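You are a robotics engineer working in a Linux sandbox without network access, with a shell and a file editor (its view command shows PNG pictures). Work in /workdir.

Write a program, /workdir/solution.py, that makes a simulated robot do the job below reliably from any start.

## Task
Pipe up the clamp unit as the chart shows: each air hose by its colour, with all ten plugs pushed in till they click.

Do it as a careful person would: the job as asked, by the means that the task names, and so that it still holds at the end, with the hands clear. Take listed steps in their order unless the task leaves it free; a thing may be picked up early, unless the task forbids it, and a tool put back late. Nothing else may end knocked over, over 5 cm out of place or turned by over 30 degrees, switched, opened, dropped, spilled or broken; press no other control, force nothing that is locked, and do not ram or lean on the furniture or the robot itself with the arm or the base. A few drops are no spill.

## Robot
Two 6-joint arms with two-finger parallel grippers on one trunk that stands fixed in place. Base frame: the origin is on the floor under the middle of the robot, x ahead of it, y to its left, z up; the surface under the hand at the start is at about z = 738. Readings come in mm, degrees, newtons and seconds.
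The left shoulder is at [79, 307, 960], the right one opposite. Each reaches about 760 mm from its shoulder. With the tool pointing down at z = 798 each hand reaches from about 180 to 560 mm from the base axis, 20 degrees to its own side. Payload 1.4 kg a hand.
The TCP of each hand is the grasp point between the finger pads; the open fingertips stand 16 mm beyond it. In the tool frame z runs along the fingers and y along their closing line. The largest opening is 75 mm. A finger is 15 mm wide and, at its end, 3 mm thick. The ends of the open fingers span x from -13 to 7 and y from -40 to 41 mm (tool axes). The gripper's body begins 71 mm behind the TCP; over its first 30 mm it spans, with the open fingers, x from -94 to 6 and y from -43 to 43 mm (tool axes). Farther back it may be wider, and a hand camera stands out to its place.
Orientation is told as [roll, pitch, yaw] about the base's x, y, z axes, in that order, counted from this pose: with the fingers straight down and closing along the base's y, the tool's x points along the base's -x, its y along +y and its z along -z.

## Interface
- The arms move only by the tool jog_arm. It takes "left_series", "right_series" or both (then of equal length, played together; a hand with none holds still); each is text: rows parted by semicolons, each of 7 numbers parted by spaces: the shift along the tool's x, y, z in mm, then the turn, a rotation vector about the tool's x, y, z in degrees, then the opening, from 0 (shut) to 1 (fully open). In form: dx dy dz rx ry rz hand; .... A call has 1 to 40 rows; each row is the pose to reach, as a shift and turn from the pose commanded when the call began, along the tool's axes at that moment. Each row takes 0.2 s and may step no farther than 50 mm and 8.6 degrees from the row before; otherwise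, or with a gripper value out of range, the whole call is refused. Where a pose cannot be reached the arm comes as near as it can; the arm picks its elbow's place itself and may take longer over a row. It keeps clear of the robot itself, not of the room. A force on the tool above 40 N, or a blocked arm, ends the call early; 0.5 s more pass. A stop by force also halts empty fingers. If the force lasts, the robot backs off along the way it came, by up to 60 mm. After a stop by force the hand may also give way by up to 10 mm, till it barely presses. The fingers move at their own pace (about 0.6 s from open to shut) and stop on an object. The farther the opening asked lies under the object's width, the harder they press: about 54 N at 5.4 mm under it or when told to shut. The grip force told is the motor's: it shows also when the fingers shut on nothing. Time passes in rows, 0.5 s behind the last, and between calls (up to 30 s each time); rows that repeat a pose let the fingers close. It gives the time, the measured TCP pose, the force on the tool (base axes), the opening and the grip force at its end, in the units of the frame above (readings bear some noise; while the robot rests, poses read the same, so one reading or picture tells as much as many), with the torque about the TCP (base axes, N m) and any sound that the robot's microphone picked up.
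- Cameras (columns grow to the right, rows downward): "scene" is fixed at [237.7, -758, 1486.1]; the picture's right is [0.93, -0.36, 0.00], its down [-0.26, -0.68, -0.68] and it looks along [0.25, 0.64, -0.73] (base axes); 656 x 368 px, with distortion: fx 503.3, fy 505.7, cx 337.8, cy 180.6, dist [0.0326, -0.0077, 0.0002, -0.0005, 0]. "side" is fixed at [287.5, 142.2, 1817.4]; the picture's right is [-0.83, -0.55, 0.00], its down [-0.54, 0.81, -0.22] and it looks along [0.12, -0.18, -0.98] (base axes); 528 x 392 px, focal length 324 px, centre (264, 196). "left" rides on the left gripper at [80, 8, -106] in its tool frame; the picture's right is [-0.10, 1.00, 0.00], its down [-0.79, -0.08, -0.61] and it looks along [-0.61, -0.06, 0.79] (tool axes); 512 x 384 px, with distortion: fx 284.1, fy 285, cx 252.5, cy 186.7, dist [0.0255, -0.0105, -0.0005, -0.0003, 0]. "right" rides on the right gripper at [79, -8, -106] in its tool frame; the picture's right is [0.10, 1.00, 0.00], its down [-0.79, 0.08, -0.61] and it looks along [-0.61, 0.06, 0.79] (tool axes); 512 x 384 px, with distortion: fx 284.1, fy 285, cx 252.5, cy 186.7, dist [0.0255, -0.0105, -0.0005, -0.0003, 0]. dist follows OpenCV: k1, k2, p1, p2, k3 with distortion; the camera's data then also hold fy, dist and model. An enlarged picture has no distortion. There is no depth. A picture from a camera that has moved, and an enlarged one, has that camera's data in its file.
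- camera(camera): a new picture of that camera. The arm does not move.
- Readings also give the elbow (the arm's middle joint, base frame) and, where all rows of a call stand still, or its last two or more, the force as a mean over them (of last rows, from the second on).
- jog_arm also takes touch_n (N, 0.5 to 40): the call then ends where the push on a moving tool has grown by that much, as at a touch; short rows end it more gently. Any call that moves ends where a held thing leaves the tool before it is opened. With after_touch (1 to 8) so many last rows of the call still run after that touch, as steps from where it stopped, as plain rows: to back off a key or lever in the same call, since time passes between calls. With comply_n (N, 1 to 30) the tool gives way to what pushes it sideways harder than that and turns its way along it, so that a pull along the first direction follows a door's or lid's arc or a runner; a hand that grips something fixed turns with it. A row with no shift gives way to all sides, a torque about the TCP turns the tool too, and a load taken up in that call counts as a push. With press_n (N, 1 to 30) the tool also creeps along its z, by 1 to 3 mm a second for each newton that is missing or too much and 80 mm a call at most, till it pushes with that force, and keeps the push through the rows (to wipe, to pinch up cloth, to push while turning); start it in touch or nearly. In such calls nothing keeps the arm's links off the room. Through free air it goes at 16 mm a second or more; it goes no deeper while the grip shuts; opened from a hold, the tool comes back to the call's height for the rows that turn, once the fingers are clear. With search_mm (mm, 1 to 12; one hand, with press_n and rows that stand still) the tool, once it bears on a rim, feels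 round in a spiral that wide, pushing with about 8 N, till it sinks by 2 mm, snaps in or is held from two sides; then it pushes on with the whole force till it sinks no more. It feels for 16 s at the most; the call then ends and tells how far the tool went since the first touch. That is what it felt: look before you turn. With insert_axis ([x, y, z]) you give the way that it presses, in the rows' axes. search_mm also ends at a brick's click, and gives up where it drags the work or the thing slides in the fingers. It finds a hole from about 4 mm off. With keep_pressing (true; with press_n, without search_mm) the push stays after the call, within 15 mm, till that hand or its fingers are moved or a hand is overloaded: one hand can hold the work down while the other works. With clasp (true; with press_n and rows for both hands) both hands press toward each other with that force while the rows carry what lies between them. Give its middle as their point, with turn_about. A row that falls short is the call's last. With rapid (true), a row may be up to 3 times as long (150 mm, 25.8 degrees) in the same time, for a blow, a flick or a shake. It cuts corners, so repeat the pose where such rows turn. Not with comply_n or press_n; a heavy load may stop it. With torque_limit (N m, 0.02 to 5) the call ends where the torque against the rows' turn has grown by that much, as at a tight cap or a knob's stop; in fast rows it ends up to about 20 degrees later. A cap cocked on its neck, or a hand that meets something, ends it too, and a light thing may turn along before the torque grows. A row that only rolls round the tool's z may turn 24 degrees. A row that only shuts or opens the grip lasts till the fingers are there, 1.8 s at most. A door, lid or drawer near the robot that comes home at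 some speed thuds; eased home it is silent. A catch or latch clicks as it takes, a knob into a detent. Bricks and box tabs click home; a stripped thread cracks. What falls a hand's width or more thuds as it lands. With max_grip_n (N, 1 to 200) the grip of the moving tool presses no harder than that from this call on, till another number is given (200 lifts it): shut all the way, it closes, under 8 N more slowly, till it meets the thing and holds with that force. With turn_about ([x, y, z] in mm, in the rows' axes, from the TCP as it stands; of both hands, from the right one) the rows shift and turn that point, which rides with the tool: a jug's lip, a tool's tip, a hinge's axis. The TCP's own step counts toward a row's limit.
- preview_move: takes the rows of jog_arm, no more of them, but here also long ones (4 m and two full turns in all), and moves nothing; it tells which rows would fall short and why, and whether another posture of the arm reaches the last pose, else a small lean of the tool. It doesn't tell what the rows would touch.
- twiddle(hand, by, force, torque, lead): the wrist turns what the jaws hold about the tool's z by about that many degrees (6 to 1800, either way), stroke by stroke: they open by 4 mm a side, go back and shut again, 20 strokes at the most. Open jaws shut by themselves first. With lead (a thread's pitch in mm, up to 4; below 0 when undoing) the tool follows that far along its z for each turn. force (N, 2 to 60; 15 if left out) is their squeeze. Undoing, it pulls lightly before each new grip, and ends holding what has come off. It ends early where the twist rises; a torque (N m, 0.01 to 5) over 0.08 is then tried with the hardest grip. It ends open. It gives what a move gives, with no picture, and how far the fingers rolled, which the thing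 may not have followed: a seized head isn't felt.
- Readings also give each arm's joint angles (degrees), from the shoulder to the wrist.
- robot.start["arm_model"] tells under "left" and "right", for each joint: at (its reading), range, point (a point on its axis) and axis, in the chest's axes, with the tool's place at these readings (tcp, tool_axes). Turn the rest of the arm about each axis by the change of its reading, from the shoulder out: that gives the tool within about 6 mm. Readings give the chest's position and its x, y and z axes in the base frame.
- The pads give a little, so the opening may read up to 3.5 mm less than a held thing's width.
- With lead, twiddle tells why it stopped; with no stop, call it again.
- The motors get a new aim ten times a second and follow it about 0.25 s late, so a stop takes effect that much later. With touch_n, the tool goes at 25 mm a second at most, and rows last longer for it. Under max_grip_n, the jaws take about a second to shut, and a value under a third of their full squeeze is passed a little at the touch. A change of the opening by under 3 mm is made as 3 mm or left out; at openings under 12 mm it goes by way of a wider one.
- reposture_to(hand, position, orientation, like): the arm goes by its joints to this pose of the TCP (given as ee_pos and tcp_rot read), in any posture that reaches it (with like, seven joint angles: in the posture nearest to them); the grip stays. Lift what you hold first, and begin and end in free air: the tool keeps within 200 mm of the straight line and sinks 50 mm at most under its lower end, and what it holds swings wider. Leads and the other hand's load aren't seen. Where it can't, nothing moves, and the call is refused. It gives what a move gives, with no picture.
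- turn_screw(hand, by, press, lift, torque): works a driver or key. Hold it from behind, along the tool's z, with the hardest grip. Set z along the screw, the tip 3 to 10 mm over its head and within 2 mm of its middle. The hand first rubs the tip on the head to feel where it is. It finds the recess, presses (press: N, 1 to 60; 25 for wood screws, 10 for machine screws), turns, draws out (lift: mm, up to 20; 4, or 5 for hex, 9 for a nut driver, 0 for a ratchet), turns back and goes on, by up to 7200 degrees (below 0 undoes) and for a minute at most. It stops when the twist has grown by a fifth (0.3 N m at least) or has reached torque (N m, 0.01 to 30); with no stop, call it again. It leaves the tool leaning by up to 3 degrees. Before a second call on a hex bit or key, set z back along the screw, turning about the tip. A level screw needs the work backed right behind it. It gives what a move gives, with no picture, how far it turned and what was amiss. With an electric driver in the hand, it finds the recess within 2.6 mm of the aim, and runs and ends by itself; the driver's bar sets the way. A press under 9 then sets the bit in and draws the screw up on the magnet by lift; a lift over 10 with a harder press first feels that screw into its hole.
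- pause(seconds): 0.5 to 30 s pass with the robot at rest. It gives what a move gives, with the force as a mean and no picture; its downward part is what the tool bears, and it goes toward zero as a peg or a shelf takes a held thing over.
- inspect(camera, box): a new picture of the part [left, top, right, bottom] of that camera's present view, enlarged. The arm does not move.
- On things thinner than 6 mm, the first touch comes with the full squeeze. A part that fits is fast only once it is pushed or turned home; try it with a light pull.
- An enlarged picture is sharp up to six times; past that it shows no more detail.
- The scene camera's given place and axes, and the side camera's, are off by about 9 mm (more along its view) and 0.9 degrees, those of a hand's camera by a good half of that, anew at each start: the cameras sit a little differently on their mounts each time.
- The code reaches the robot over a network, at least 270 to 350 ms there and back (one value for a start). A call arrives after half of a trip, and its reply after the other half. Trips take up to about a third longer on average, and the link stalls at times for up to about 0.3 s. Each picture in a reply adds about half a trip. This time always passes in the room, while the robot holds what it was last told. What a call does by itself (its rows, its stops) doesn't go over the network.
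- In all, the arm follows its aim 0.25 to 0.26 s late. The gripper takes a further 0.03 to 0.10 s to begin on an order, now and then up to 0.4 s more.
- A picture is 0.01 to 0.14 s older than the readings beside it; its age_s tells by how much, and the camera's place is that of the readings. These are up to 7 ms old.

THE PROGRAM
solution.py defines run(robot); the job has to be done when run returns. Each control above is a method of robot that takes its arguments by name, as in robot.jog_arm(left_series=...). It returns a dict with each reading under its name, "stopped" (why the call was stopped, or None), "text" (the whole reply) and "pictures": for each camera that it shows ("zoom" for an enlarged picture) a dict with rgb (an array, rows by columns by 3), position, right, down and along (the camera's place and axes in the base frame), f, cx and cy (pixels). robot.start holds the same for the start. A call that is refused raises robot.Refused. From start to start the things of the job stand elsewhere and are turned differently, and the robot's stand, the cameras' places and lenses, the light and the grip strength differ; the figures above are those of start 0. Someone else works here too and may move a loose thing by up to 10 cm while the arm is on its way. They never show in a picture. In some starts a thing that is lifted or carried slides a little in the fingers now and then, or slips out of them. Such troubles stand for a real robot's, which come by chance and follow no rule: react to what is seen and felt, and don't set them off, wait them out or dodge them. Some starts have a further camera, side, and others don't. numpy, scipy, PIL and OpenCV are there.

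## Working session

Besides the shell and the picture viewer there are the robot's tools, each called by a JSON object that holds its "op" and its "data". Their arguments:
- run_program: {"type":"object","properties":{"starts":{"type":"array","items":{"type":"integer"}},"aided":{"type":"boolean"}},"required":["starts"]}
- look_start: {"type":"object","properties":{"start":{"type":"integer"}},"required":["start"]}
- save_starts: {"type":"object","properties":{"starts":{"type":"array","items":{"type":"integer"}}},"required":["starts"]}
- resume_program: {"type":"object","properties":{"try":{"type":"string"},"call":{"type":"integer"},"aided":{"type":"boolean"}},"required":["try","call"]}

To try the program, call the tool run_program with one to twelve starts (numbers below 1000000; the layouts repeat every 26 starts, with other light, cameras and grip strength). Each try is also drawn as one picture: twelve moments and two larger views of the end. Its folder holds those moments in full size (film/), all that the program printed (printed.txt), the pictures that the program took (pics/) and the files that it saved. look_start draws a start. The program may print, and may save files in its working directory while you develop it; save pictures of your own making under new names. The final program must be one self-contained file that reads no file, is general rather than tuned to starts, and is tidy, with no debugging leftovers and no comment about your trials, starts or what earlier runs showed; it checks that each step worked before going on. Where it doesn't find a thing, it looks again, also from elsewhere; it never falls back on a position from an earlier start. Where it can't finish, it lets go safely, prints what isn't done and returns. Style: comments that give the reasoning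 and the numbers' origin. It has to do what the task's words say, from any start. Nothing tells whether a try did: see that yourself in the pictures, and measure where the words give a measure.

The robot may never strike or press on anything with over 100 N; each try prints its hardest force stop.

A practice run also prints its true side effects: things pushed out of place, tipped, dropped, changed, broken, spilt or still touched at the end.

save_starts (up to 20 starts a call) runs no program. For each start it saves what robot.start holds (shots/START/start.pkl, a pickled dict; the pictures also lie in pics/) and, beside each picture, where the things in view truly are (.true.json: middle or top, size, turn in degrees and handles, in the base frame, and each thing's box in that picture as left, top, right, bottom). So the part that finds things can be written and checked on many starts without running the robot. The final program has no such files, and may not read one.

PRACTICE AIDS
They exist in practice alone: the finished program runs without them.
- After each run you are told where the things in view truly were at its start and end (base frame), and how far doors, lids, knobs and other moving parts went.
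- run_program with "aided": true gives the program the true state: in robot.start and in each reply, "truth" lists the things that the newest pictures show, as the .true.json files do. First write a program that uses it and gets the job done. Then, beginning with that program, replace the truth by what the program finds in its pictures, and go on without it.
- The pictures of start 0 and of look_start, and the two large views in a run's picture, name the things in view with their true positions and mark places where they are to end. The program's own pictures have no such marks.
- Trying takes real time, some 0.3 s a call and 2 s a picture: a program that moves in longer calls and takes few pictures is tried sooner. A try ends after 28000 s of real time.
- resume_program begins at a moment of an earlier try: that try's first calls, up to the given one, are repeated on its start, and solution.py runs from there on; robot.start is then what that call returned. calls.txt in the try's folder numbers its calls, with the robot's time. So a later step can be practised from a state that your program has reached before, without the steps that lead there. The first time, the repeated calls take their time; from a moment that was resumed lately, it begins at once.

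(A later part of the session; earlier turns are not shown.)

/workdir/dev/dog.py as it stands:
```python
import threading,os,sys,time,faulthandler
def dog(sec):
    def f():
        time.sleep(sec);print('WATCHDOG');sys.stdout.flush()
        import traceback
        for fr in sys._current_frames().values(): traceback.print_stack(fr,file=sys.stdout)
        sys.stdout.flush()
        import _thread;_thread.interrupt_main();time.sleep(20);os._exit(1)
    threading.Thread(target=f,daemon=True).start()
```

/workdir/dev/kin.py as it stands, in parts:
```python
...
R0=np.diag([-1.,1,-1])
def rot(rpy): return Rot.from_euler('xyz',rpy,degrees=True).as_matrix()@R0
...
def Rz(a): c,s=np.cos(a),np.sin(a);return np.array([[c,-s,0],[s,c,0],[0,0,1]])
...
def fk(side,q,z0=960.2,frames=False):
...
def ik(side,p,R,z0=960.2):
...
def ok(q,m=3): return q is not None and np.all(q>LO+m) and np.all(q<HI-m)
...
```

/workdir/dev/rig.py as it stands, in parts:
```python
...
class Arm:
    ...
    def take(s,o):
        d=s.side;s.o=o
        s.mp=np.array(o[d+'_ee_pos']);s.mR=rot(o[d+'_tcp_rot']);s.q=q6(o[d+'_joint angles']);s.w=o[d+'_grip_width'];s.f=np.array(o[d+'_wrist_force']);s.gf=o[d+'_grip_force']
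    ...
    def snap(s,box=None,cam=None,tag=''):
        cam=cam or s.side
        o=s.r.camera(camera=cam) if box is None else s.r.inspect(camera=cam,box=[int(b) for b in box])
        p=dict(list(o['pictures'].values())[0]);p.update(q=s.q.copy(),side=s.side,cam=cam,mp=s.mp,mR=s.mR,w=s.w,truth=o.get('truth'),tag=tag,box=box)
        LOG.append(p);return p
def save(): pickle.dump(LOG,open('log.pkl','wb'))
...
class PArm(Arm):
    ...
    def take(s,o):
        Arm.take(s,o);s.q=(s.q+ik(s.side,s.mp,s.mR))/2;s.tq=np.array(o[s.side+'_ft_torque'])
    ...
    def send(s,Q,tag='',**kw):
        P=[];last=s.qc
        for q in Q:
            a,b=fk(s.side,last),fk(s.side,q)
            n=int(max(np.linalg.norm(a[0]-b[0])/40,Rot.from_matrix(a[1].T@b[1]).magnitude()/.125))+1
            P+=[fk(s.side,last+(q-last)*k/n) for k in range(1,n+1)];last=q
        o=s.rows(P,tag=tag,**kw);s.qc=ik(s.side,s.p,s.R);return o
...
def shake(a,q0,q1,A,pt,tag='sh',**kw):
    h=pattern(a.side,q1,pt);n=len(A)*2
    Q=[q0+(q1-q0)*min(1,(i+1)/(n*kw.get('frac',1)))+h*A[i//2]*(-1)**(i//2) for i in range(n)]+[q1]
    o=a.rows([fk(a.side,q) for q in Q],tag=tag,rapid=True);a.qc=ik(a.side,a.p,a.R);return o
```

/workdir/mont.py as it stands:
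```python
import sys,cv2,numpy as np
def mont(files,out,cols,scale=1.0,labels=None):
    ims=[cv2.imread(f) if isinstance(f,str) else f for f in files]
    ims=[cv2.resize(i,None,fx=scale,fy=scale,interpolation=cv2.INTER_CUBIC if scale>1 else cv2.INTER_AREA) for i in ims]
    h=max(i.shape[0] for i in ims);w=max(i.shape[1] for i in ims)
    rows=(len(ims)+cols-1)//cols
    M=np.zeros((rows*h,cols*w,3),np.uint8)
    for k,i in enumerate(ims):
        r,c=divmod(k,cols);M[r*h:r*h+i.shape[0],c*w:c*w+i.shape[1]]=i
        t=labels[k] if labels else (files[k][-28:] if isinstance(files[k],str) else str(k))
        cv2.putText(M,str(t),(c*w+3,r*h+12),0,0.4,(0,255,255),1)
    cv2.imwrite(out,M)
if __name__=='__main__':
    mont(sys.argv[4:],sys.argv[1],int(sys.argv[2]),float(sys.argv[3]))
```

View /workdir/v/a.png

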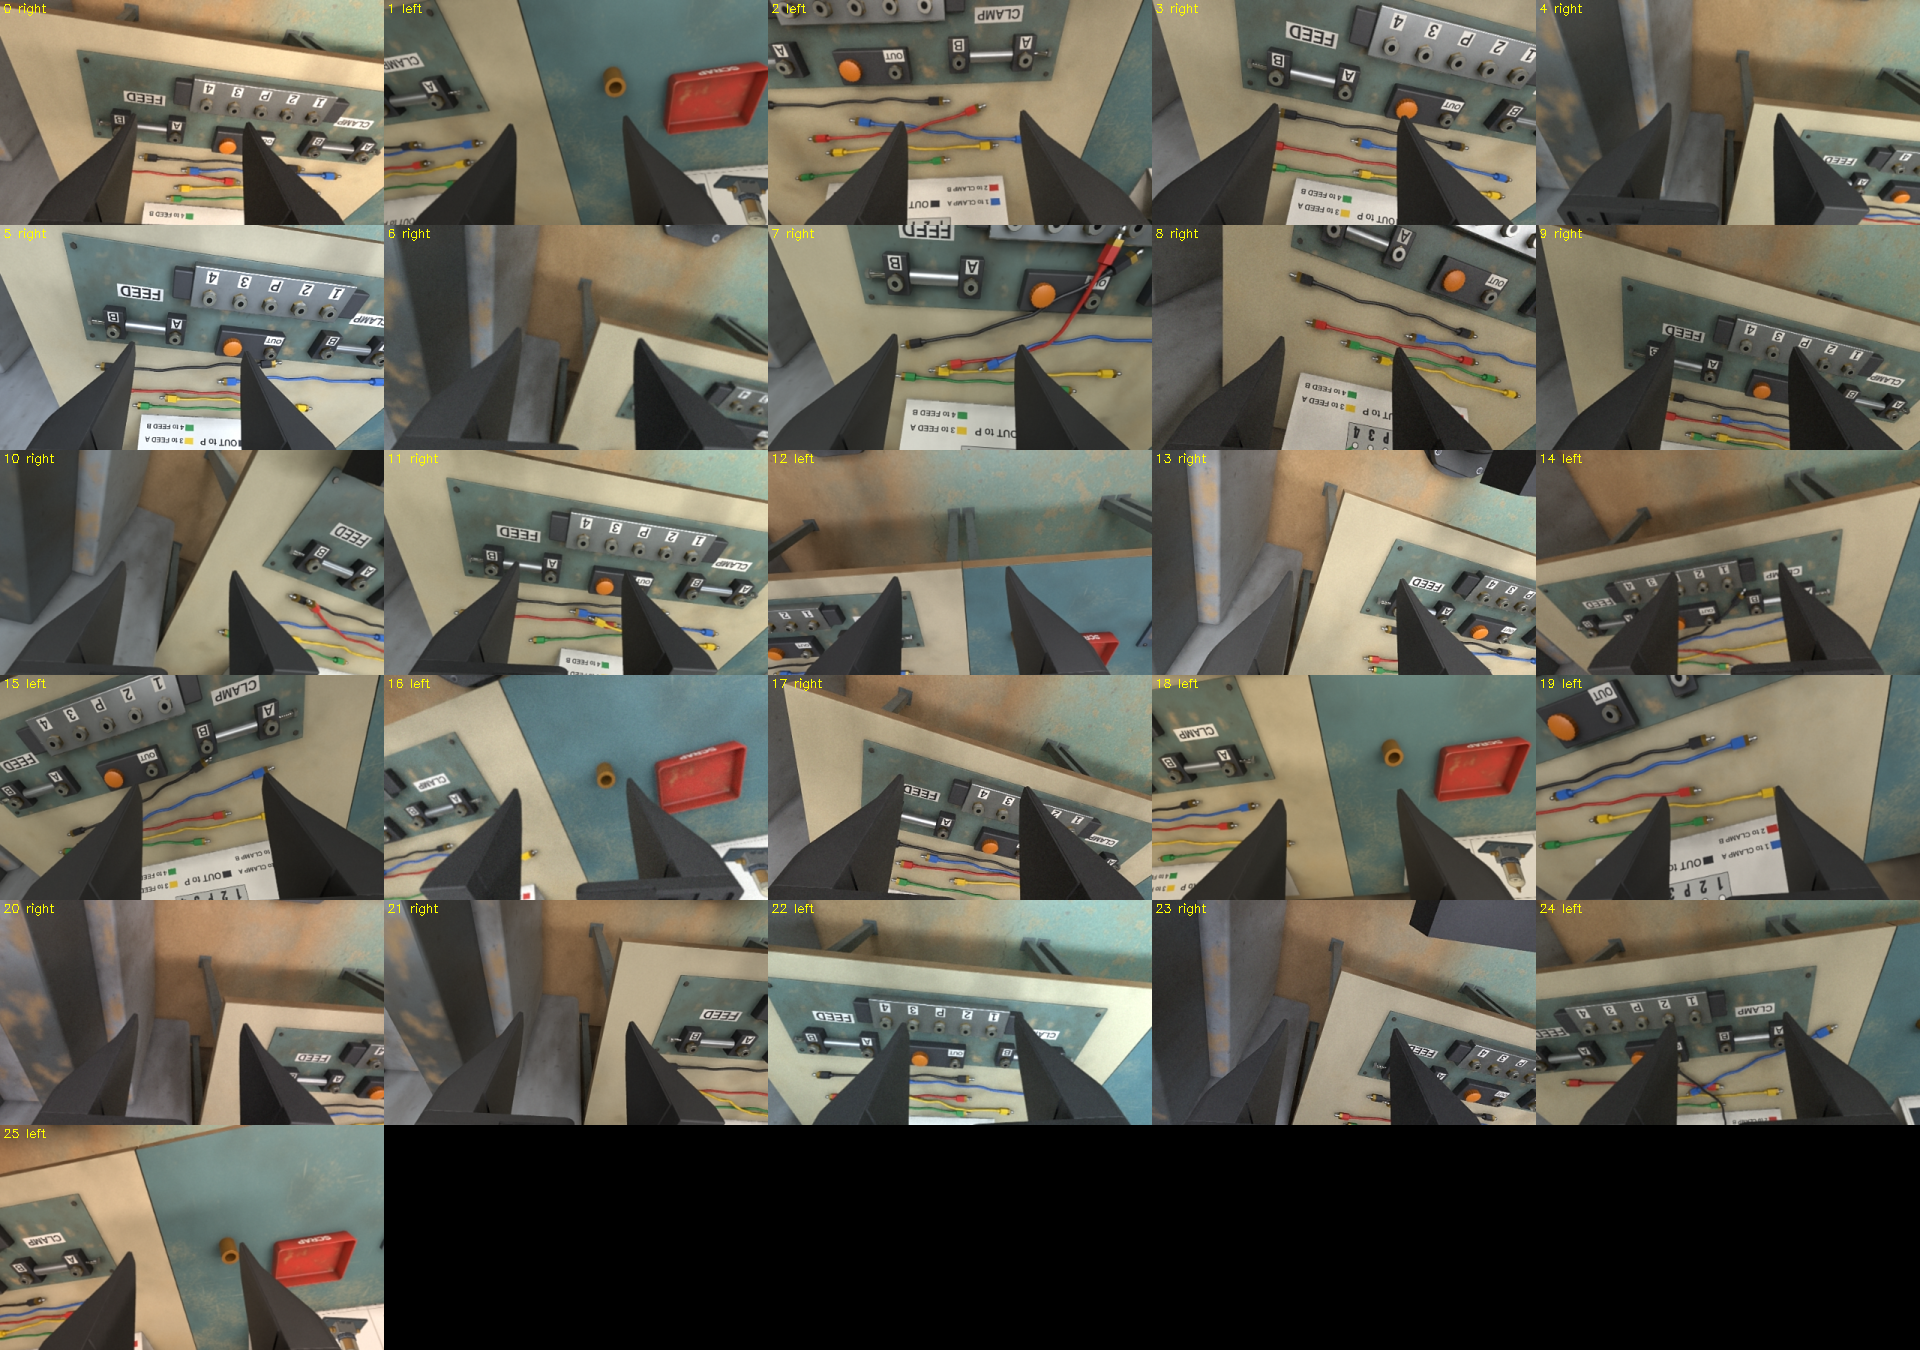

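```bash
cd /workdir && cat dev/armfit3.py; python3 - <<'E'
import pickle,numpy as np,sys
sys.path.insert(0,'dev')
np.set_printoptions(precision=3,suppress=True,linewidth=200)
L=pickle.load(open('runs/005_start0/log.pkl','rb'))
print(len(L),[ (t,sum(l['tag']==t for l in L)) for t in set(l['tag'] for l in L)])
for l in L[:3]+[x for x in L if x['tag']=='fingz'][:1]:
    print(l['tag'],l['box'],l['rgb'].shape,l['f'],l['cx'],l['cy'],l['mR'].T@l['along'],l['mR'].T@(l['position']-l['mp']),[k for k in l])
M=pickle.load(open('dev/ba2.pkl','rb'))[0]
print(M)
for k in range(0,26,2):
    st=pickle.load(open(f'shots/{k}/start.pkl','rb'))
    from kin import *
    c=st['pictures']['right'];Rt=rot(st['right_tcp_rot'])
    print(k,np.round(Rt.T@(c['position']-st['right_ee_pos']),1),Rt.T@c['right'],Rt.T@c['along'],c['f'],c['cx'],c['cy'],c['rgb'].shape,st['right_ee_pos'])
E
```

```text
import pickle,numpy as np,re
from kin import *
from scipy.optimize import least_squares
np.set_printoptions(precision=2,suppress=True,linewidth=200)
L=pickle.load(open('/workdir/runs/005_start0/log.pkl','rb'))
M,TT,views,poses,cnt=pickle.load(open('ba2.pkl','rb'))
def grav(side,q):
    p,R,F=fk(side,q,frames=True);P=[f[0] for f in F]
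    m=[(1,1.47,(P[1]+P[2])/2),(2,1.,(P[2]+P[3])/2),(3,.47,P[4]),(4,.4,P[4]+R[:,2]*35),(5,.7,P[4]+R[:,2]*95+R[:,0]*12)]
    return np.array([sum(np.cross(c-F[j][0],[0,0,-9.81e-3*k])@F[j][1] for l,k,c in m if l>=j) for j in range(6)])
D=[]
for v,q,c in zip(views[:-1],poses,cnt):
    p=L[v[0]];p['dir']=np.clip((p['q']-L[v[0]-1]['q'])/.4,-1,1);p['tau']=grav(p['side'],p['q'])
    if c>=12:D.append((p,q))
rv=lambda x:Rot.from_rotvec(x,degrees=True).as_matrix()
K=36
for p,_ in D[:6]:print(p['mR'].T@(p['position']-p['mp']),ik(p['side'],p['mp'],p['mR'])-p['q'])
def model(x,p):
    y=x[4+(K if p['side']=='left' else 0):][:K]
    C=np.c_[p['right'],p['down'],p['along']];pm,Rm=p['mp'],p['mR'];ct=Rm.T@(p['position']-pm)+y[6:9];Ct=rv(y[9:12])@Rm.T@C
    g=np.tanh(p['tau']/T0)
    P,R=fk(p['side'],ik(p['side'],pm,Rm)+y[:6]+y[12:18]*p['dir']*(1-abs(g))+y[18:24]*p['tau']+y[24:30]*g);E=rv(y[33:36]);return E@(P+R@ct-[400,-150,738])+[400,-150,738]+y[30:33],E@R@Ct
def f(x):
    B=Rz(np.radians(x[3]));out=[]
    for p,(t,C) in D:
        a,A=model(x,p);e=Rot.from_matrix(B@C@A.T).as_rotvec(degrees=True);out+=[*(B@(t+C[:,2]*250)+x[:3]-a-A[:,2]*250),*e*3]
    return np.r_[out,x[4:]*np.tile(np.r_[[.05]*12,[.5]*18,[.02]*6],2)]
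for T0 in(.2,):
    s=least_squares(f,np.r_[412,-150,738,-3.4,np.zeros(2*K)])
    print(s.x[:4],s.x[4:].reshape(-1,6),sep='\n')
    r=s.fun[:6*len(D)].reshape(-1,6)/[1,1,1,3,3,3]
    print(r.std(0))
print(np.array([p['tau'] for p,_ in D[:5]]))
128 [('', 4), ('calz', 38), ('fing', 10), ('cal', 38), ('scene', 4), ('fingz', 10), ('small', 24)]
 None (384, 512, 3) 284.1 252.5 186.7 [-0.608  0.06   0.791] [  78.628   -6.707 -106.976] ['position', 'right', 'down', 'along', 'f', 'cx', 'cy', 'fy', 'dist', 'model', 'age_s', 'rgb', 'q', 'side', 'cam', 'mp', 'mR', 'w', 'truth', 'tag', 'box']
 [0, 0, 512, 384] (384, 512, 3) 287.7 252.2 186.5 [-0.608  0.06   0.791] [  78.628   -6.707 -106.976] ['position', 'right', 'down', 'along', 'f', 'cx', 'cy', 'age_s', 'rgb', 'q', 'side', 'cam', 'mp', 'mR', 'w', 'truth', 'tag', 'box']
cal [0, 0, 512, 384] (384, 512, 3) 287.7 252.2 186.5 [-0.609  0.061  0.791] [  78.587   -6.415 -106.977] ['position', 'right', 'down', 'along', 'f', 'cx', 'cy', 'age_s', 'rgb', 'q', 'side', 'cam', 'mp', 'mR', 'w', 'truth', 'tag', 'box']
fingz [150, 90, 370, 255] (384, 512, 3) 663.7 238.5 224.7 [-0.609  0.061  0.791] [  78.838   -6.734 -106.951] ['position', 'right', 'down', 'along', 'f', 'cx', 'cy', 'age_s', 'rgb', 'q', 'side', 'cam', 'mp', 'mR', 'w', 'truth', 'tag', 'box']
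{'h1': array([ 0.004, 92.046, 35.522]), 'L1': array([-26.955,  92.007,  22.35 ]), 'h2': array([-0.014, 46.063, 35.522]), 'L2': array([-27.029,  45.991,  22.307]), 'hP': array([-0.013,  0.074, 35.488]), 'LP': array([-26.992,  -0.021,  22.269]), 'h3': array([  0.012, -45.927,  35.483]), 'L3': array([-27.067, -45.872,  22.254]), 'h4': array([  0.01 , -91.958,  35.475]), 'L4': array([-26.965, -91.969,  22.217]), 'hCA': array([ 75.   , 234.876,  35.512]), 'LCA': array([ 52.474, 234.947,  22.344]), 'hCB': array([ 74.941, 134.952,  35.513]), 'LCB': array([ 52.374, 134.888,  22.298]), 'hFA': array([  75.042, -135.034,   35.528]), 'LFA': array([  52.602, -135.021,   22.28 ]), 'hFB': array([  75.027, -235.128,   35.52 ]), 'LFB': array([  52.446, -235.133,   22.291]), 'hO': array([86.991, 35.035, 35.437]), 'LO': array([64.442, 35.037, 22.285]), 'CLAMP': array([ 16.933, 194.936,   1.433]), 'FEED': array([  16.944, -195.057,    1.24 ]), 'knob': array([ 81.942, -36.08 ,  32.771]), 'bBR': array([ 107.221, -282.26 ,    2.066]), 'bFR': array([ -36.769, -282.287,    2.155]), 'bBL': array([107.112, 281.662,   2.161]), 'bFL': array([-36.741, 281.704,   2.344])}
0 [  78.6   -6.6 -107. ] [ 0.098  0.995 -0.   ] [-0.608  0.06   0.792] 284.1 252.5 186.7 (384, 512, 3) [309.4, -279.3, 963.5]
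2 [  79.1   -6.5 -106.4] [0.098 0.995 0.001] [-0.609  0.059  0.791] 284.1 252.5 186.7 (384, 512, 3) [305.4, -127.5, 964.5]
4 [  78.7   -6.5 -106.9] [ 0.098  0.995 -0.001] [-0.609  0.06   0.791] 284.1 252.5 186.7 (384, 512, 3) [250.8, -472.9, 971.4]
6 [  78.9   -6.5 -106.7] [0.097 0.995 0.002] [-0.608  0.058  0.791] 284.1 252.5 186.7 (384, 512, 3) [241.7, -487.3, 969.9]
8 [  78.8   -6.4 -106.6] [ 0.097  0.995 -0.001] [-0.609  0.06   0.791] 284.1 252.5 186.7 (384, 512, 3) [307.8, -406.7, 1020.0]
10 [  78.8   -6.5 -106.9] [ 0.098  0.995 -0.001] [-0.609  0.06   0.791] 284.1 252.5 186.7 (384, 512, 3) [221.3, -605.7, 963.1]
12 [  78.9   -6.4 -106.8] [0.096 0.995 0.001] [-0.61   0.058  0.79 ] 284.1 252.5 186.7 (384, 512, 3) [279.8, -430.6, 1002.5]
14 [  78.8   -6.3 -106.7] [0.097 0.995 0.   ] [-0.609  0.059  0.791] 284.1 252.5 186.7 (384, 512, 3) [292.3, -409.7, 969.0]
16 [  78.9   -6.8 -106.5] [ 0.096  0.995 -0.002] [-0.61  0.06  0.79] 284.1 252.5 186.7 (384, 512, 3) [268.5, -455.6, 961.1]
18 [  78.8   -6.4 -106.5] [ 0.097  0.995 -0.   ] [-0.61  0.06  0.79] 284.1 252.5 186.7 (384, 512, 3) [283.0, -427.5, 967.4]
20 [  78.7   -6.4 -106.9] [ 0.097  0.995 -0.001] [-0.608  0.06   0.792] 284.1 252.5 186.7 (384, 512, 3) [257.3, -466.3, 967.4]
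22 [  78.8   -6.4 -107. ] [0.097 0.995 0.   ] [-0.608  0.059  0.792] 284.1 252.5 186.7 (384, 512, 3) [280.0, -441.8, 1011.3]
24 [  78.8   -6.8 -106.6] [0.095 0.996 0.   ] [-0.61   0.058  0.79 ] 284.1 252.5 186.7 (384, 512, 3) [298.3, -146.3, 993.7]
```

```bash
mkdir -p /workdir/src && cd /workdir/src && cat > a_head.py <<'E'
"""Pipe up the clamp unit: five air hoses, ten push-in plugs.

Each arm first calibrates its joints and its hand camera against the labels and
port holes of the unit. All further work is done in the unit's own frame. A plug
is taken from the side, so that the hand camera sees its nipple in profile; it is
measured in the fingers, set into its port by eye and pushed until it snaps in.

Lengths are in mm, angles in degrees and forces in N, unless a comment says otherwise.
"""
import itertools

import cv2
import numpy as np
from scipy.optimize import least_squares
from scipy.spatial.transform import Rotation

# ---------------------------------------------------------------------------
# The unit. Its frame has the origin on the table under port P, x away from the
# robot, y to the left and z up. The sizes were measured by photogrammetry.
# ---------------------------------------------------------------------------
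PORTS = {"1": (0, 92), "2": (0, 46), "P": (0, 0), "3": (0, -46), "4": (0, -92),
         "CLAMP A": (75, 235), "CLAMP B": (75, 135), "OUT": (87, 35),
         "FEED A": (75, -135), "FEED B": (75, -235)}
PORT_TOP, BLOCK_TOP, PLATE_TOP = 38.3, 25.1, 4.1
KNOB = (82, -36, 35.6)

# What the chart says, the port of the back row first.
CHART = {"black": ("OUT", "P"), "red": ("CLAMP B", "2"), "blue": ("CLAMP A", "1"),
         "yellow": ("FEED A", "3"), "green": ("FEED B", "4")}

# White labels: centre, then half the size along x and y.
LABELS = ([((-27, y, BLOCK_TOP), (8.5, 8)) for y in (92, 46, 0, -46, -92)]
          + [((52.5, y, BLOCK_TOP), (8.5, 8)) for y in (235, 135, -135, -235)]
          + [((64.5, 35, BLOCK_TOP), (8.5, 15))]
          + [((17, y, PLATE_TOP), (10, 35)) for y in (195, -195)])
HOLE_RADIUS = 4.3

UP = np.array([0.0, 0.0, 1.0])


def port_top(name):
    return np.array([*PORTS[name], PORT_TOP])


# ---------------------------------------------------------------------------
# Small geometry. Everything takes stacks of vectors or matrices as well.
# ---------------------------------------------------------------------------
def norm(v):
    return np.linalg.norm(v, axis=-1)


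def unit(v):
    v = np.asarray(v, float)
    return v / np.maximum(norm(v), 1e-9)[..., None]


def apply(R, v):
    return np.einsum("...ij,...j->...i", R, v)


def turn(vector):
    """Rotation matrix of a rotation vector in degrees."""
    vector = np.asarray(vector, float)
    flat = Rotation.from_rotvec(vector.reshape(-1, 3), degrees=True).as_matrix()
    return flat.reshape(vector.shape + (3,))


def turn_vector(R):
    return Rotation.from_matrix(R).as_rotvec(degrees=True)


def about(axis, angle):
    """Rotation matrix about the coordinate axis 0, 1 or 2; the angle is in radians."""
    c, s = np.cos(angle), np.sin(angle)
    i, j = (axis + 1) % 3, (axis + 2) % 3
    R = np.zeros(np.shape(angle) + (3, 3))
    R[..., axis, axis] = 1
    R[..., i, i], R[..., i, j], R[..., j, i], R[..., j, j] = c, -s, s, c
    return R


def angle_between(a, b):
    return np.degrees(np.arccos(np.clip(np.sum(unit(a) * unit(b), -1), -1, 1)))


def grid(*axes):
    """All combinations of the given values, one flat array for each axis."""
    return [a.ravel().astype(float) for a in np.meshgrid(*axes, indexing="ij")]


E
cat > b_kin.py <<'E'
# ---------------------------------------------------------------------------
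# Kinematics in the base frame. The lengths and ranges are those of arm_model.
# ---------------------------------------------------------------------------
BASE_AXIS = np.array([60.0, -300.0, 960.2])        # right arm; the left one is its mirror image
SHOULDER, UPPER_ARM, FOREARM, WRIST = 20.0, 264.0, np.array([-60.0, 0, 245.0]), 74.2
HAND = np.array([44.0, 0, 166.1])
JOINT_LOW = np.array([-148, -88, 2, -88, 2, -118.0])
JOINT_HIGH = np.array([173, 118, 175, 88, 178, 118.0])
TOOL_DOWN = np.diag([-1.0, 1.0, -1.0])              # the tool's axes at roll = pitch = yaw = 0


def forward(sign, q):
    """TCP, tool axes, and a point on and the direction of each joint's axis.

    sign is 1 for the right arm and -1 for the left one."""
    a = np.moveaxis(np.radians(q), -1, 0)
    R1 = about(2, sign * a[0])
    R2, R3, R4 = (R1 @ about(1, angle) for angle in np.cumsum(a[1:4], 0))
    R5 = R4 @ about(0, sign * (a[4] - np.pi / 2))
    R6 = R5 @ about(2, sign * a[5])
    base = np.broadcast_to(BASE_AXIS * [1, sign, 1], R1.shape[:-1])
    shoulder = base + SHOULDER * R1[..., 0]
    elbow = shoulder + UPPER_ARM * R2[..., 2]
    wrist = elbow + R3 @ FOREARM
    knuckle = wrist + WRIST * R4[..., 2]
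    points = np.stack([base, shoulder, elbow, wrist, knuckle, knuckle], -2)
    axes = np.stack([sign * R1[..., 2], R1[..., 1], R1[..., 1], R1[..., 1],
                     sign * R5[..., 0], sign * R6[..., 2]], -2)
    return knuckle + R6 @ HAND, R6, points, axes


def inverse(sign, p, R):
    """Joint angles with the elbow up; not a number where the pose is out of reach."""
    w = p - R @ HAND - BASE_AXIS * [1, sign, 1]
    azimuth = np.arctan2(w[..., 1], w[..., 0])
    M = about(2, -azimuth) @ R
    pitch = np.arctan2(M[..., 0, 2], M[..., 2, 2]) % (2 * np.pi)
    swing = -np.arcsin(np.clip(M[..., 1, 2], -1, 1))
    N = about(0, -swing) @ about(1, -pitch) @ M
    roll = np.arctan2(N[..., 1, 0], N[..., 0, 0])
    out = np.hypot(w[..., 0], w[..., 1]) - SHOULDER - WRIST * np.sin(pitch)
    high = w[..., 2] - WRIST * np.cos(pitch)
    fore, crook = norm(FOREARM), np.arctan2(-FOREARM[0], FOREARM[2])
    cosine = (out ** 2 + high ** 2 - UPPER_ARM ** 2 - fore ** 2) / (2 * UPPER_ARM * fore)
    bend = np.arccos(np.where(abs(cosine) <= 1, cosine, np.nan))
    lift = np.arctan2(out, high) - np.arctan2(fore * np.sin(bend), UPPER_ARM + fore * np.cos(bend))
    return np.degrees(np.stack([sign * azimuth, lift, bend + crook, pitch - lift - bend - crook,
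                                sign * swing + np.pi / 2, sign * roll], -1))


def levers(sign, q, point):
    """How a point of the tool moves with each joint, in mm per radian (6 x 3)."""
    p, R, points, axes = forward(sign, q)
    return np.cross(axes, (p + R @ point)[..., None, :] - points)


def gravity_torque(sign, q):
    """Torque of the arm's own weight at each joint in N m, from rough link masses in kg."""
    _, R, points, axes = forward(sign, q)
    shoulder, elbow, wrist, knuckle = (points[..., i, :] for i in range(1, 5))
    links = [(1.5, (shoulder + elbow) / 2), (1.0, (elbow + wrist) / 2), (0.5, knuckle),
             (0.4, knuckle + 35 * R[..., 2]), (0.7, knuckle + R @ np.array([12.0, 0, 95]))]
    torque = np.zeros(np.shape(q))
    for link, (mass, centre) in enumerate(links, 2):
        moment = np.cross(centre[..., None, :] - points, -9.81e-3 * mass * UP)
        torque[..., :link] += np.sum(moment * axes, -1)[..., :link]
    return torque


E
cat > c_view.py <<'E'
# ---------------------------------------------------------------------------
# Pictures, and finding the unit in them.
# ---------------------------------------------------------------------------
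class View:
    """An undistorted picture with its camera: place p and axes R (right, down, along)."""

    def __init__(self, rgb, f, centre, p, R):
        self.rgb, self.f, self.centre, self.p, self.R = rgb, f, np.asarray(centre, float), p, R

    def moved(self, p, R):
        return View(self.rgb, self.f, self.centre, p, R)

    def project(self, points):
        local = (points - self.p) @ self.R
        return self.centre + self.f * local[..., :2] / np.maximum(local[..., 2:], 1.0)

    def ray(self, pixel):
        offset = (np.asarray(pixel, float) - self.centre) / self.f
        return unit(offset @ self.R[:, :2].T + self.R[:, 2])

    def shows(self, pixel, margin=0):
        size = np.array(self.rgb.shape[1::-1]) - 1
        return np.all((pixel >= margin) & (pixel <= size - margin), -1)

    def top_view(self, image, centre, half, step):
        """The image as seen from straight above on the level plane through centre."""
        xs, ys = (np.arange(-round(h / step), round(h / step) + 1) * step for h in half)
        points = np.stack(np.broadcast_arrays(xs[:, None], ys, 0.0), -1) + centre
        pixels = self.project(points)
        return lookup(image, pixels), points, self.shows(pixels)


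def lookup(image, pixels):
    """Bilinear samples of an image at an array of pixel places of any shape."""
    flat = pixels.reshape(-1, 2).astype(np.float32)
    padded = np.resize(flat, (len(flat) // 256 + 1, 256, 2))    # remap wants a small 2D map
    values = cv2.remap(image, padded, None, cv2.INTER_LINEAR, borderMode=cv2.BORDER_REPLICATE)
    return values.reshape(-1, *image.shape[2:])[:len(flat)].reshape(pixels.shape[:-1] + image.shape[2:])


def blur(image, sigma):
    return cv2.GaussianBlur(image.astype(np.float32), (0, 0), sigma)


def disc(radius):
    size = 2 * max(1, int(round(radius))) + 1
    return cv2.getStructuringElement(cv2.MORPH_ELLIPSE, (size, size))


def find_marks(view, reach):
    """Labels and port holes within reach mm of where the view expects them: points, pixels."""
    step = 0.5
    grey = view.rgb.min(2).astype(np.float32)
    marks = [(np.array(c, float), np.array(h, float), False) for c, h in LABELS]
    marks += [(port_top(name), np.full(2, HOLE_RADIUS), True) for name in PORTS]
    points, pixels = [], []
    for centre, half, is_hole in marks:
        sight = view.p - centre
        if unit(sight)[2] < 0.4 or not view.shows(view.project(centre + np.outer([1, -1], [*half, 0])), 6).all():
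            continue
        border = np.round(half) + (2 if is_hole else 3)
        x, y = np.meshgrid(*(np.arange(-b, b + step, step) for b in border), indexing="ij")
        patch = view.top_view(grey, centre, border + reach, step)[0]
        if is_hole:
            pattern = np.clip((np.hypot(x, y) - HOLE_RADIUS) / step + 0.5, 0, 1)
        else:                                       # wipe out the writing, leaving a white box
            pattern = np.clip(np.minimum(half[0] - abs(x), half[1] - abs(y)) / step + 0.5, 0, 1)
            patch = cv2.morphologyEx(patch, cv2.MORPH_CLOSE, disc(2 / step))
        pattern = blur(pattern, max(0.6, 0.6 * norm(sight) / view.f / step))
        match = cv2.matchTemplate(patch, pattern, cv2.TM_CCOEFF_NORMED)
        i, j = np.unravel_index(match.argmax(), match.shape)
        if match[i, j] < 0.75 or min(i, j) == 0 or max(i, j) == len(match) - 1:
            continue
        shift = np.array([i + vertex(*match[i - 1:i + 2, j]), j + vertex(*match[i, j - 1:j + 2])]) * step - reach
        points.append(centre)
        pixels.append(view.project(centre + [*shift, 0]))
    return np.reshape(points, (-1, 3)), np.reshape(pixels, (-1, 2))


def vertex(before, peak, after):
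    """Offset of the top of a parabola through three neighbouring samples."""
    return 0.5 * (after - before) / np.maximum(2 * peak - before - after, 1e-9)


def resect(view, points, pixels):
    """Move the camera so that the points fall on the pixels. Gives the view and each miss in mm.

    The camera's height and tilt are known to some 15 mm and 4 degrees even before calibration."""
    scale = norm(points - view.p)[:, None] / view.f

    def posed(x):
        return view.moved(view.p + x[:3], turn(x[3:]) @ view.R)

    def residual(x):
        return np.r_[((posed(x).project(points) - pixels) * scale).ravel(), x / [60, 60, 30, 8, 8, 20]]

    fit = least_squares(residual, np.zeros(6), loss="soft_l1", max_nfev=30)
    return posed(fit.x), norm(fit.fun[:-6].reshape(-1, 2))


def find_unit(view, table):
    """The same view posed in the unit's frame, or None. It comes posed in the base frame.

    Dark signs on white are picked out in a top view. Each pair of them is tried as a pair
    of the unit's labels, and the best guesses are checked on label edges and port holes."""
    step = 1.5
    grey = view.rgb.min(2).astype(np.float32)
    top, places, seen = view.top_view(grey, np.array([450, 0, table + BLOCK_TOP]), (380, 750), step)
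    wiped = cv2.morphologyEx(top, cv2.MORPH_CLOSE, disc(4.5 / step))
    white = blur(wiped, 3 / step)
    signs = (blur(wiped - top, 3 / step) + 0.5 * (white - blur(wiped, 10 / step))) * white * seen
    peaks = np.argwhere((signs == cv2.dilate(signs, disc(12 / step))) & (signs > 0))
    peaks = peaks[np.argsort(-signs[tuple(peaks.T)])[:90]]
    if len(peaks) < 4:
        return None
    spots = places[tuple(peaks.T)]
    found = spots[:, 0] + 1j * spots[:, 1]           # complex numbers make turning a product
    labels = np.array([centre for centre, _ in LABELS[:10]])
    model = labels[:, 0] + 1j * labels[:, 1]
    guesses = []
    for a, b in ((0, 2), (1, 3), (2, 4), (0, 4), (0, 6), (4, 7), (5, 6), (7, 8), (6, 7)):
        factor = (found[None] - found[:, None]) / (model[b] - model[a])
        i, j = np.nonzero((abs(abs(factor) - 1) < 0.2) & (abs(np.angle(factor)) < 1.0))
        guesses.append(found[i, None] + factor[i, j, None] * (model - model[a]))
    guesses = np.concatenate(guesses)
    gaps = abs(guesses[:, :, None] - found)
    best, best_count = None, 7                       # eight marks do not line up by chance
    for k in np.argsort(-np.exp(-(gaps.min(2) / 8) ** 2).sum(1))[:12]:
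        hit = gaps[k].min(1) < 12
        factor = (guesses[k, 0] - guesses[k, 4]) / (model[0] - model[4])
        origin = guesses[k, 2] - factor * model[2]
        back = about(2, -np.angle(factor))
        posed = view.moved(back @ (view.p - [origin.real, origin.imag, table]), back @ view.R)
        posed, miss = resect(posed, labels[hit], view.project(spots[gaps[k].argmin(1)[hit]]))
        for reach in (8, 4):
            points, pixels = find_marks(posed, reach)
            if len(points) < 5:
                break
            posed, miss = resect(posed, points, pixels)
        else:
            if np.sum(miss < 1.2) > best_count:
                best, best_count = posed, np.sum(miss < 1.2)
        if best_count >= 16:
            break
    return best


E
cat > /workdir/build.py <<'E'
import glob
open('/workdir/dev/core.py','w').write(''.join(open(f).read() for f in sorted(glob.glob('/workdir/src/?_*.py'))).rstrip()+'\n')
E
cd /workdir && python3 build.py && cat > dev/t_board.py <<'E'
from core import *
import pickle,json,glob,time
out={}
for k in range(26):
    st=pickle.load(open(f'/workdir/shots/{k}/start.pkl','rb'))
    t=json.load(open(glob.glob(f'/workdir/shots/{k}/pics/*side.true.json')[0]))
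    t=t if isinstance(t,list) else t['things']
    table=np.median([x['centre'][2] for x in t if 'plug' in x['name']])-7.8
    res=[]
    for n in ('left','right','scene','side'):
        c=st['pictures'][n];K=np.array([[c['f'],0,c['cx']-.5],[0,c.get('fy',c['f']),c['cy']-.5],[0,0,1]]);K2=K.copy();K2[1,1]=c['f']
        rgb=cv2.undistort(c['rgb'],K,np.array(c.get('dist',[0]*5),float),None,K2)
        v=View(rgb,c['f'],K[:2,2],np.array(c['position']),np.c_[c['right'],c['down'],c['along']])
        t0=time.time();u=find_unit(v,738)
        if u is not None:
            R=v.R@u.R.T;o=v.p-R@u.p
            res.append((n,o.round(),round(np.degrees(np.arctan2(R[1,0],R[0,0])),1),len(find_marks(u,3)[0])))
    print(k,round(table),*res,round(time.time()-t0,2));out[k]=res
E
cd dev && python3 t_board.py | sed 's/np.float64//g;s/array//g'
```

```text
0 738 ('right', ([ 396., -148.,  730.]), (-1.9), 19) ('scene', ([ 408., -142.,  754.]), (-2.4), 8) ('side', ([ 401., -149.,  744.]), (-2.8), 13) 0.57
1 737 ('right', ([282.,  10., 739.]), (7.3), 14) ('scene', ([268.,   1., 742.]), (5.9), 11) ('side', ([267.,  18., 748.]), (5.0), 18) 0.12
2 738 ('scene', ([215.,  31., 748.]), (-4.5), 16) ('side', ([232.,  19., 743.]), (-3.7), 12) 0.5
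3 742 ('right', ([305., -87., 755.]), (-6.4), 16) ('scene', ([321., -93., 755.]), (-8.5), 17) ('side', ([ 327., -108.,  741.]), (-8.1), 14) 0.57
4 747 ('scene', ([443., -37., 759.]), (-2.1), 10) ('side', ([454., -26., 740.]), (-2.1), 17) 0.15
5 740 ('right', ([ 349., -109.,  736.]), (-1.6), 18) ('scene', ([ 368., -123.,  748.]), (-4.0), 18) ('side', ([ 375., -122.,  751.]), (-3.0), 16) 0.12
6 746 ('scene', ([447., -52., 745.]), (-7.1), 14) ('side', ([452., -59., 743.]), (-6.7), 16) 0.14
7 738 ('left', ([284., -93., 733.]), (3.1), 17) ('scene', ([273., -73., 730.]), (5.0), 17) ('side', ([274., -89., 739.]), (3.9), 12) 0.47
8 741 ('side', ([ 232., -189.,  742.]), (-11.3), 13) 0.53
9 747 ('right', ([454., -61., 764.]), (-8.0), 14) ('side', ([450., -74., 759.]), (-9.9), 19) 0.26
10 735 ('side', ([ 273., -146.,  740.]), (-14.5), 15) 0.55
11 741 ('right', ([ 357., -152.,  731.]), (-3.8), 20) ('side', ([ 359., -162.,  751.]), (-6.1), 12) 0.52
12 749 ('scene', ([448.,  94., 759.]), (0.8), 13) ('side', ([463.,  85., 751.]), (0.9), 10) 0.53
13 731 ('left', ([ 383., -238.,  744.]), (-13.5), 13) ('scene', ([ 362., -209.,  732.]), (-13.2), 16) ('side', ([ 379., -220.,  721.]), (-12.9), 11) 0.53
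14 744 ('left', ([463., 152., 726.]), (6.6), 13) ('scene', ([474., 141., 743.]), (7.3), 19) ('side', ([471., 146., 748.]), (6.0), 15) 0.48
15 737 ('left', ([285.,  45., 744.]), (10.4), 19) ('scene', ([312.,  32., 738.]), (11.6), 19) ('side', ([302.,  38., 737.]), (10.8), 14) 0.53
16 736 ('scene', ([378., -39., 744.]), (13.6), 17) ('side', ([373., -15., 749.]), (13.3), 13) 0.61
17 744 ('left', ([484., -76., 741.]), (-8.9), 13) ('scene', ([495., -66., 738.]), (-9.0), 16) ('side', ([485., -61., 731.]), (-9.2), 21) 0.14
18 742 ('scene', ([271.,  31., 753.]), (10.0), 14) ('side', ([289.,  46., 744.]), (8.7), 13) 0.52
19 735 ('scene', ([211.,  14., 736.]), (8.0), 14) ('side', ([232.,  16., 740.]), (8.7), 16) 0.2
20 743 ('left', ([450.,   3., 737.]), (-4.4), 18) ('scene', ([447.,   4., 780.]), (-2.9), 19) ('side', ([452.,   7., 748.]), (-3.3), 15) 0.51
21 731 ('scene', ([344., -88., 739.]), (1.3), 14) ('side', ([ 360., -110.,  723.]), (1.1), 16) 0.12
22 748 ('left', ([414., 117., 739.]), (-11.6), 19) ('scene', ([421., 117., 748.]), (-12.5), 18) ('side', ([410., 111., 756.]), (-13.0), 17) 0.14
23 739 ('left', ([ 411., -142.,  757.]), (-8.9), 15) ('right', ([ 433., -139.,  726.]), (-12.8), 8) ('scene', ([ 405., -118.,  748.]), (-9.4), 17) ('side', ([ 416., -114.,  739.]), (-10.1), 20) 0.12
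24 735 ('left', ([408.,  -7., 729.]), (0.7), 16) ('right', ([408.,   1., 739.]), (0.0), 14) ('scene', ([403.,  -9., 728.]), (-0.9), 8) ('side', ([389., -16., 741.]), (-1.9), 14) 0.51
25 742 ('scene', ([344.,   9., 752.]), (4.0), 19) ('side', ([352.,  31., 739.]), (4.7), 14) 0.51
```

```bash
cd /workdir && ls runs/013_start0/film | head -20; python3 - <<'E'
import pickle
from mont import mont
import cv2,glob
I=[];N=[]
for k in (1,2,8,19):
    st=pickle.load(open(f'shots/{k}/start.pkl','rb'))
    for s in ('scene','side'):
        I.append(st['pictures'][s]['rgb'][:,:,::-1].copy());N.append(f'{k} {s}')
I.append(cv2.resize(cv2.imread(sorted(glob.glob('runs/013_start0/film/*'))[3]),(656,392)));N.append('film')
mont(I,'v/a.png',3,1,N)
E
```

```text
00_0s.png
01_7s.png
02_13s.png
03_29s.png
04_34s.png
05_40s.png
06_46s.png
07_53s.png
08_59s.png
09_71s.png
10_77s.png
11_80s.png
```

View /workdir/v/a.png

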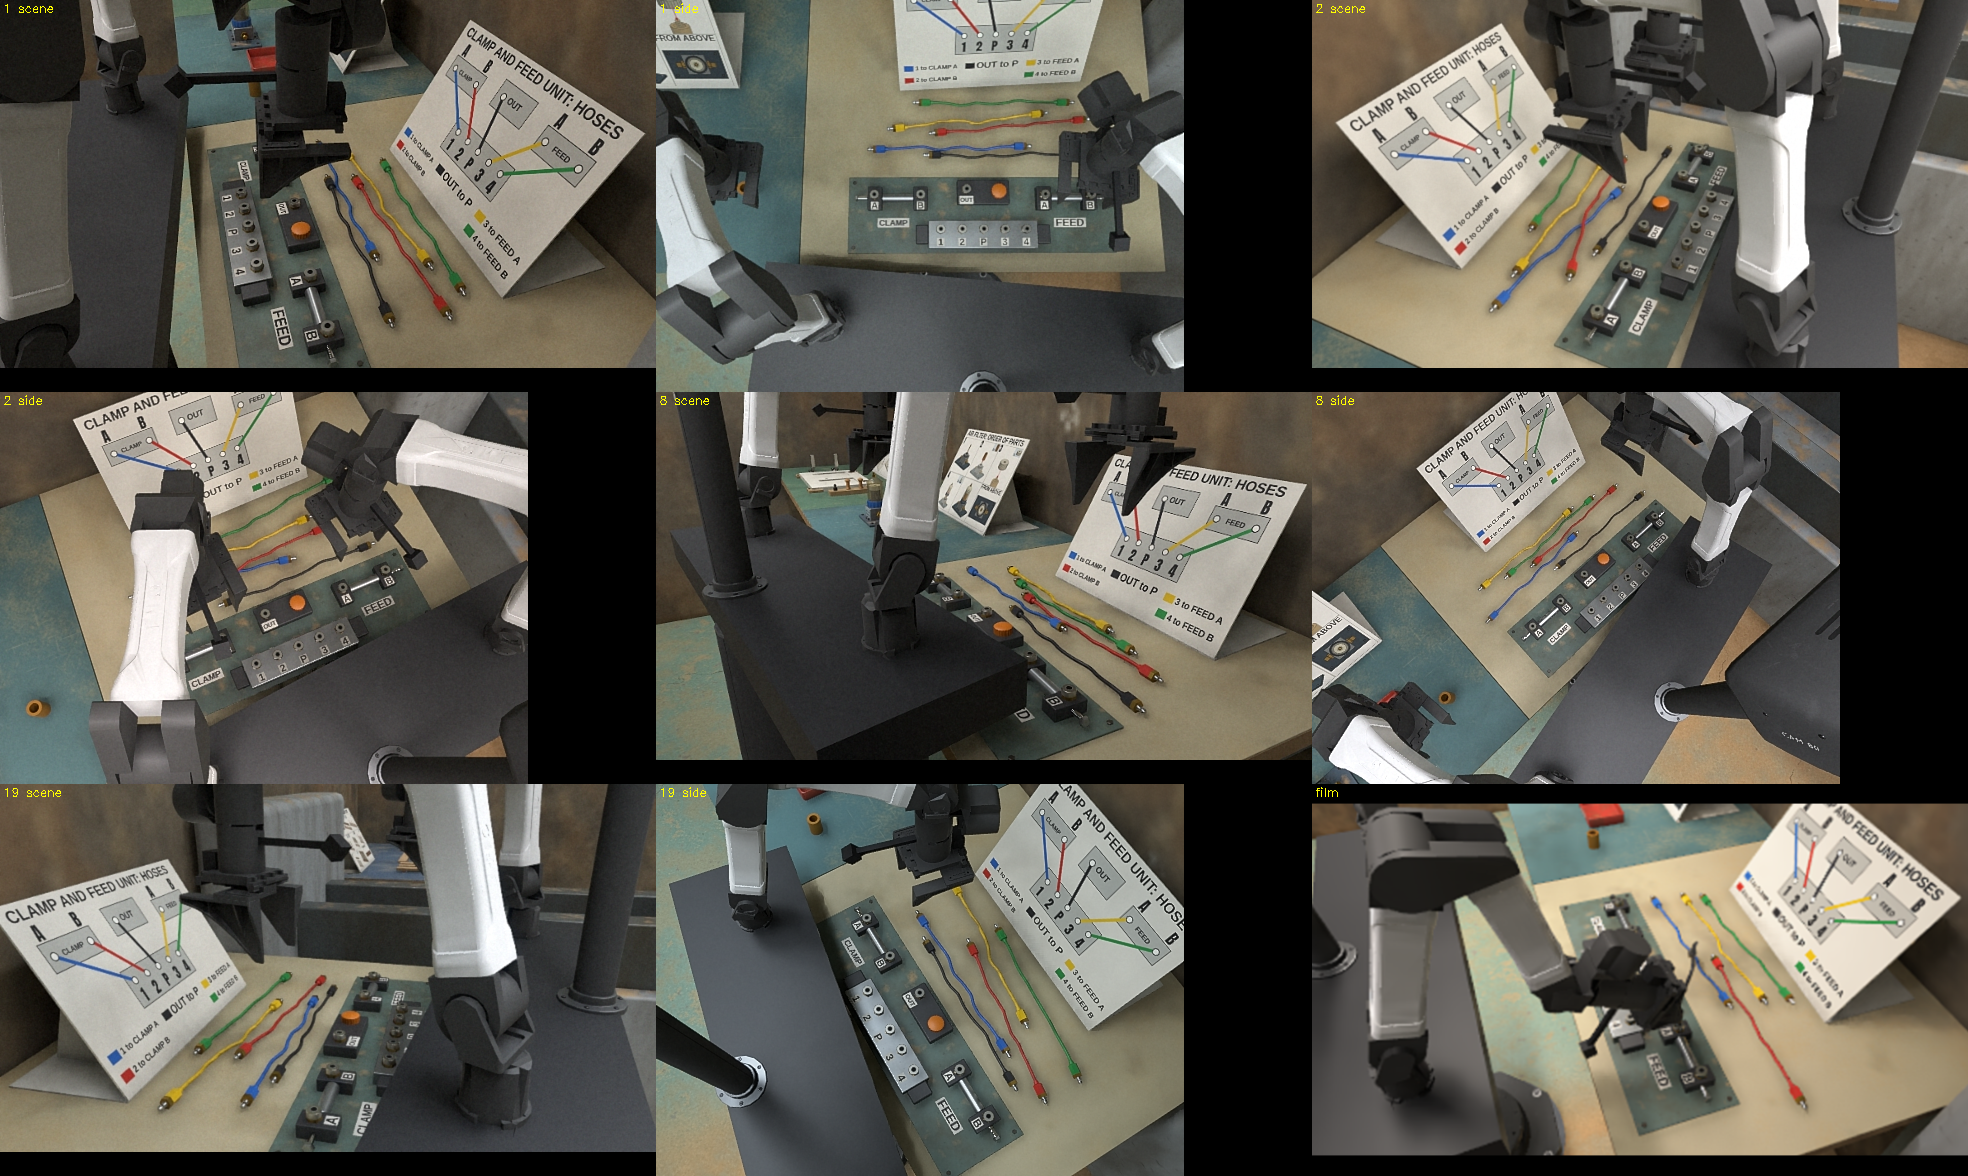

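```bash
cd /workdir && cat > solution.py <<'E'
import sys;sys.path.insert(0,'/workdir/dev')
from rig import *
from dog import dog
def rpy(R):return Rot.from_matrix(R@R0).as_euler('xyz',degrees=True)
def sync(a,q):
    p,R=fk(a.side,q)
    o=a.r.reposture_to(hand=a.side,position=p.tolist(),orientation=rpy(R).tolist(),like=np.insert(q,2,0).tolist())
    a.take(o);a.p,a.R=p,R;a.qc=q.copy();print('sync',o['time_s'],a.q-q,o['text'][:150] if o['stopped'] else '')
def run(robot):
    dog(900)
    a=PArm(robot,'right',[1.72,-.09,.62,-3.62,.78,-.64]);b=PArm(robot,'left',[0]*6)
    G=np.array([-3,0,11.5])
    sync(a,a.q);sync(b,b.q)
    for r in ([0,0,0],[0,0,90],[0,-58,0],[0,0,-90]):
        q=ik('right',[450,-330,900],rot(r));a.send([q]);shake(a,q,q,np.linspace(2,.6,10),G)
        a.snap([190,0,530,255],'scene',tag='hand');a.snap([180,90,400,255],'side',tag='hand')
    for box in ([0,0,328,184],[328,0,656,184],[0,184,328,368],[328,184,656,368]):a.snap(box,'scene',tag='room')
    for box in ([0,0,264,196],[264,0,528,196],[0,196,264,392],[264,196,528,392]):a.snap(box,'side',tag='room')
    q0=ik('right',[400,-200,850],rot([0,-20,20]));a.send([q0]);q0=a.qc
    rng=np.random.default_rng(0);D=[]
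    for i in range(20000):
        R=Rz(rng.uniform(-3.1,3.1))@rot([0,-rng.uniform(0,65),0]);p=np.array([rng.uniform(150,400),rng.uniform(-600,300),rng.uniform(670,830)])
        q=ik('right',p,R)
        if not ok(q,2):continue
        F=fk('right',q,frames=True)[2];cam=p+R@[79,-8,-106]
        if not 110<min(cam[0]+20,F[3][0][0],F[4][0][0])<250:continue
        P=[fk('right',q0+(q-q0)*k/4) for k in range(1,5)]
        rows=';'.join(' '.join('%.3f'%x for x in [*(a.R.T@(p-a.p)),*Rot.from_matrix(a.R.T@R).as_rotvec(degrees=True),.2]) for p,R in P)
        try:o=robot.preview_move(right_series=rows)
        except robot.Refused as e:o={'text':'REF '+str(e)}
        D.append((q,o))
        if len(D)>=500:break
    pickle.dump(D,open('prev.pkl','wb'));save()
E
```

```text
(no output)
```

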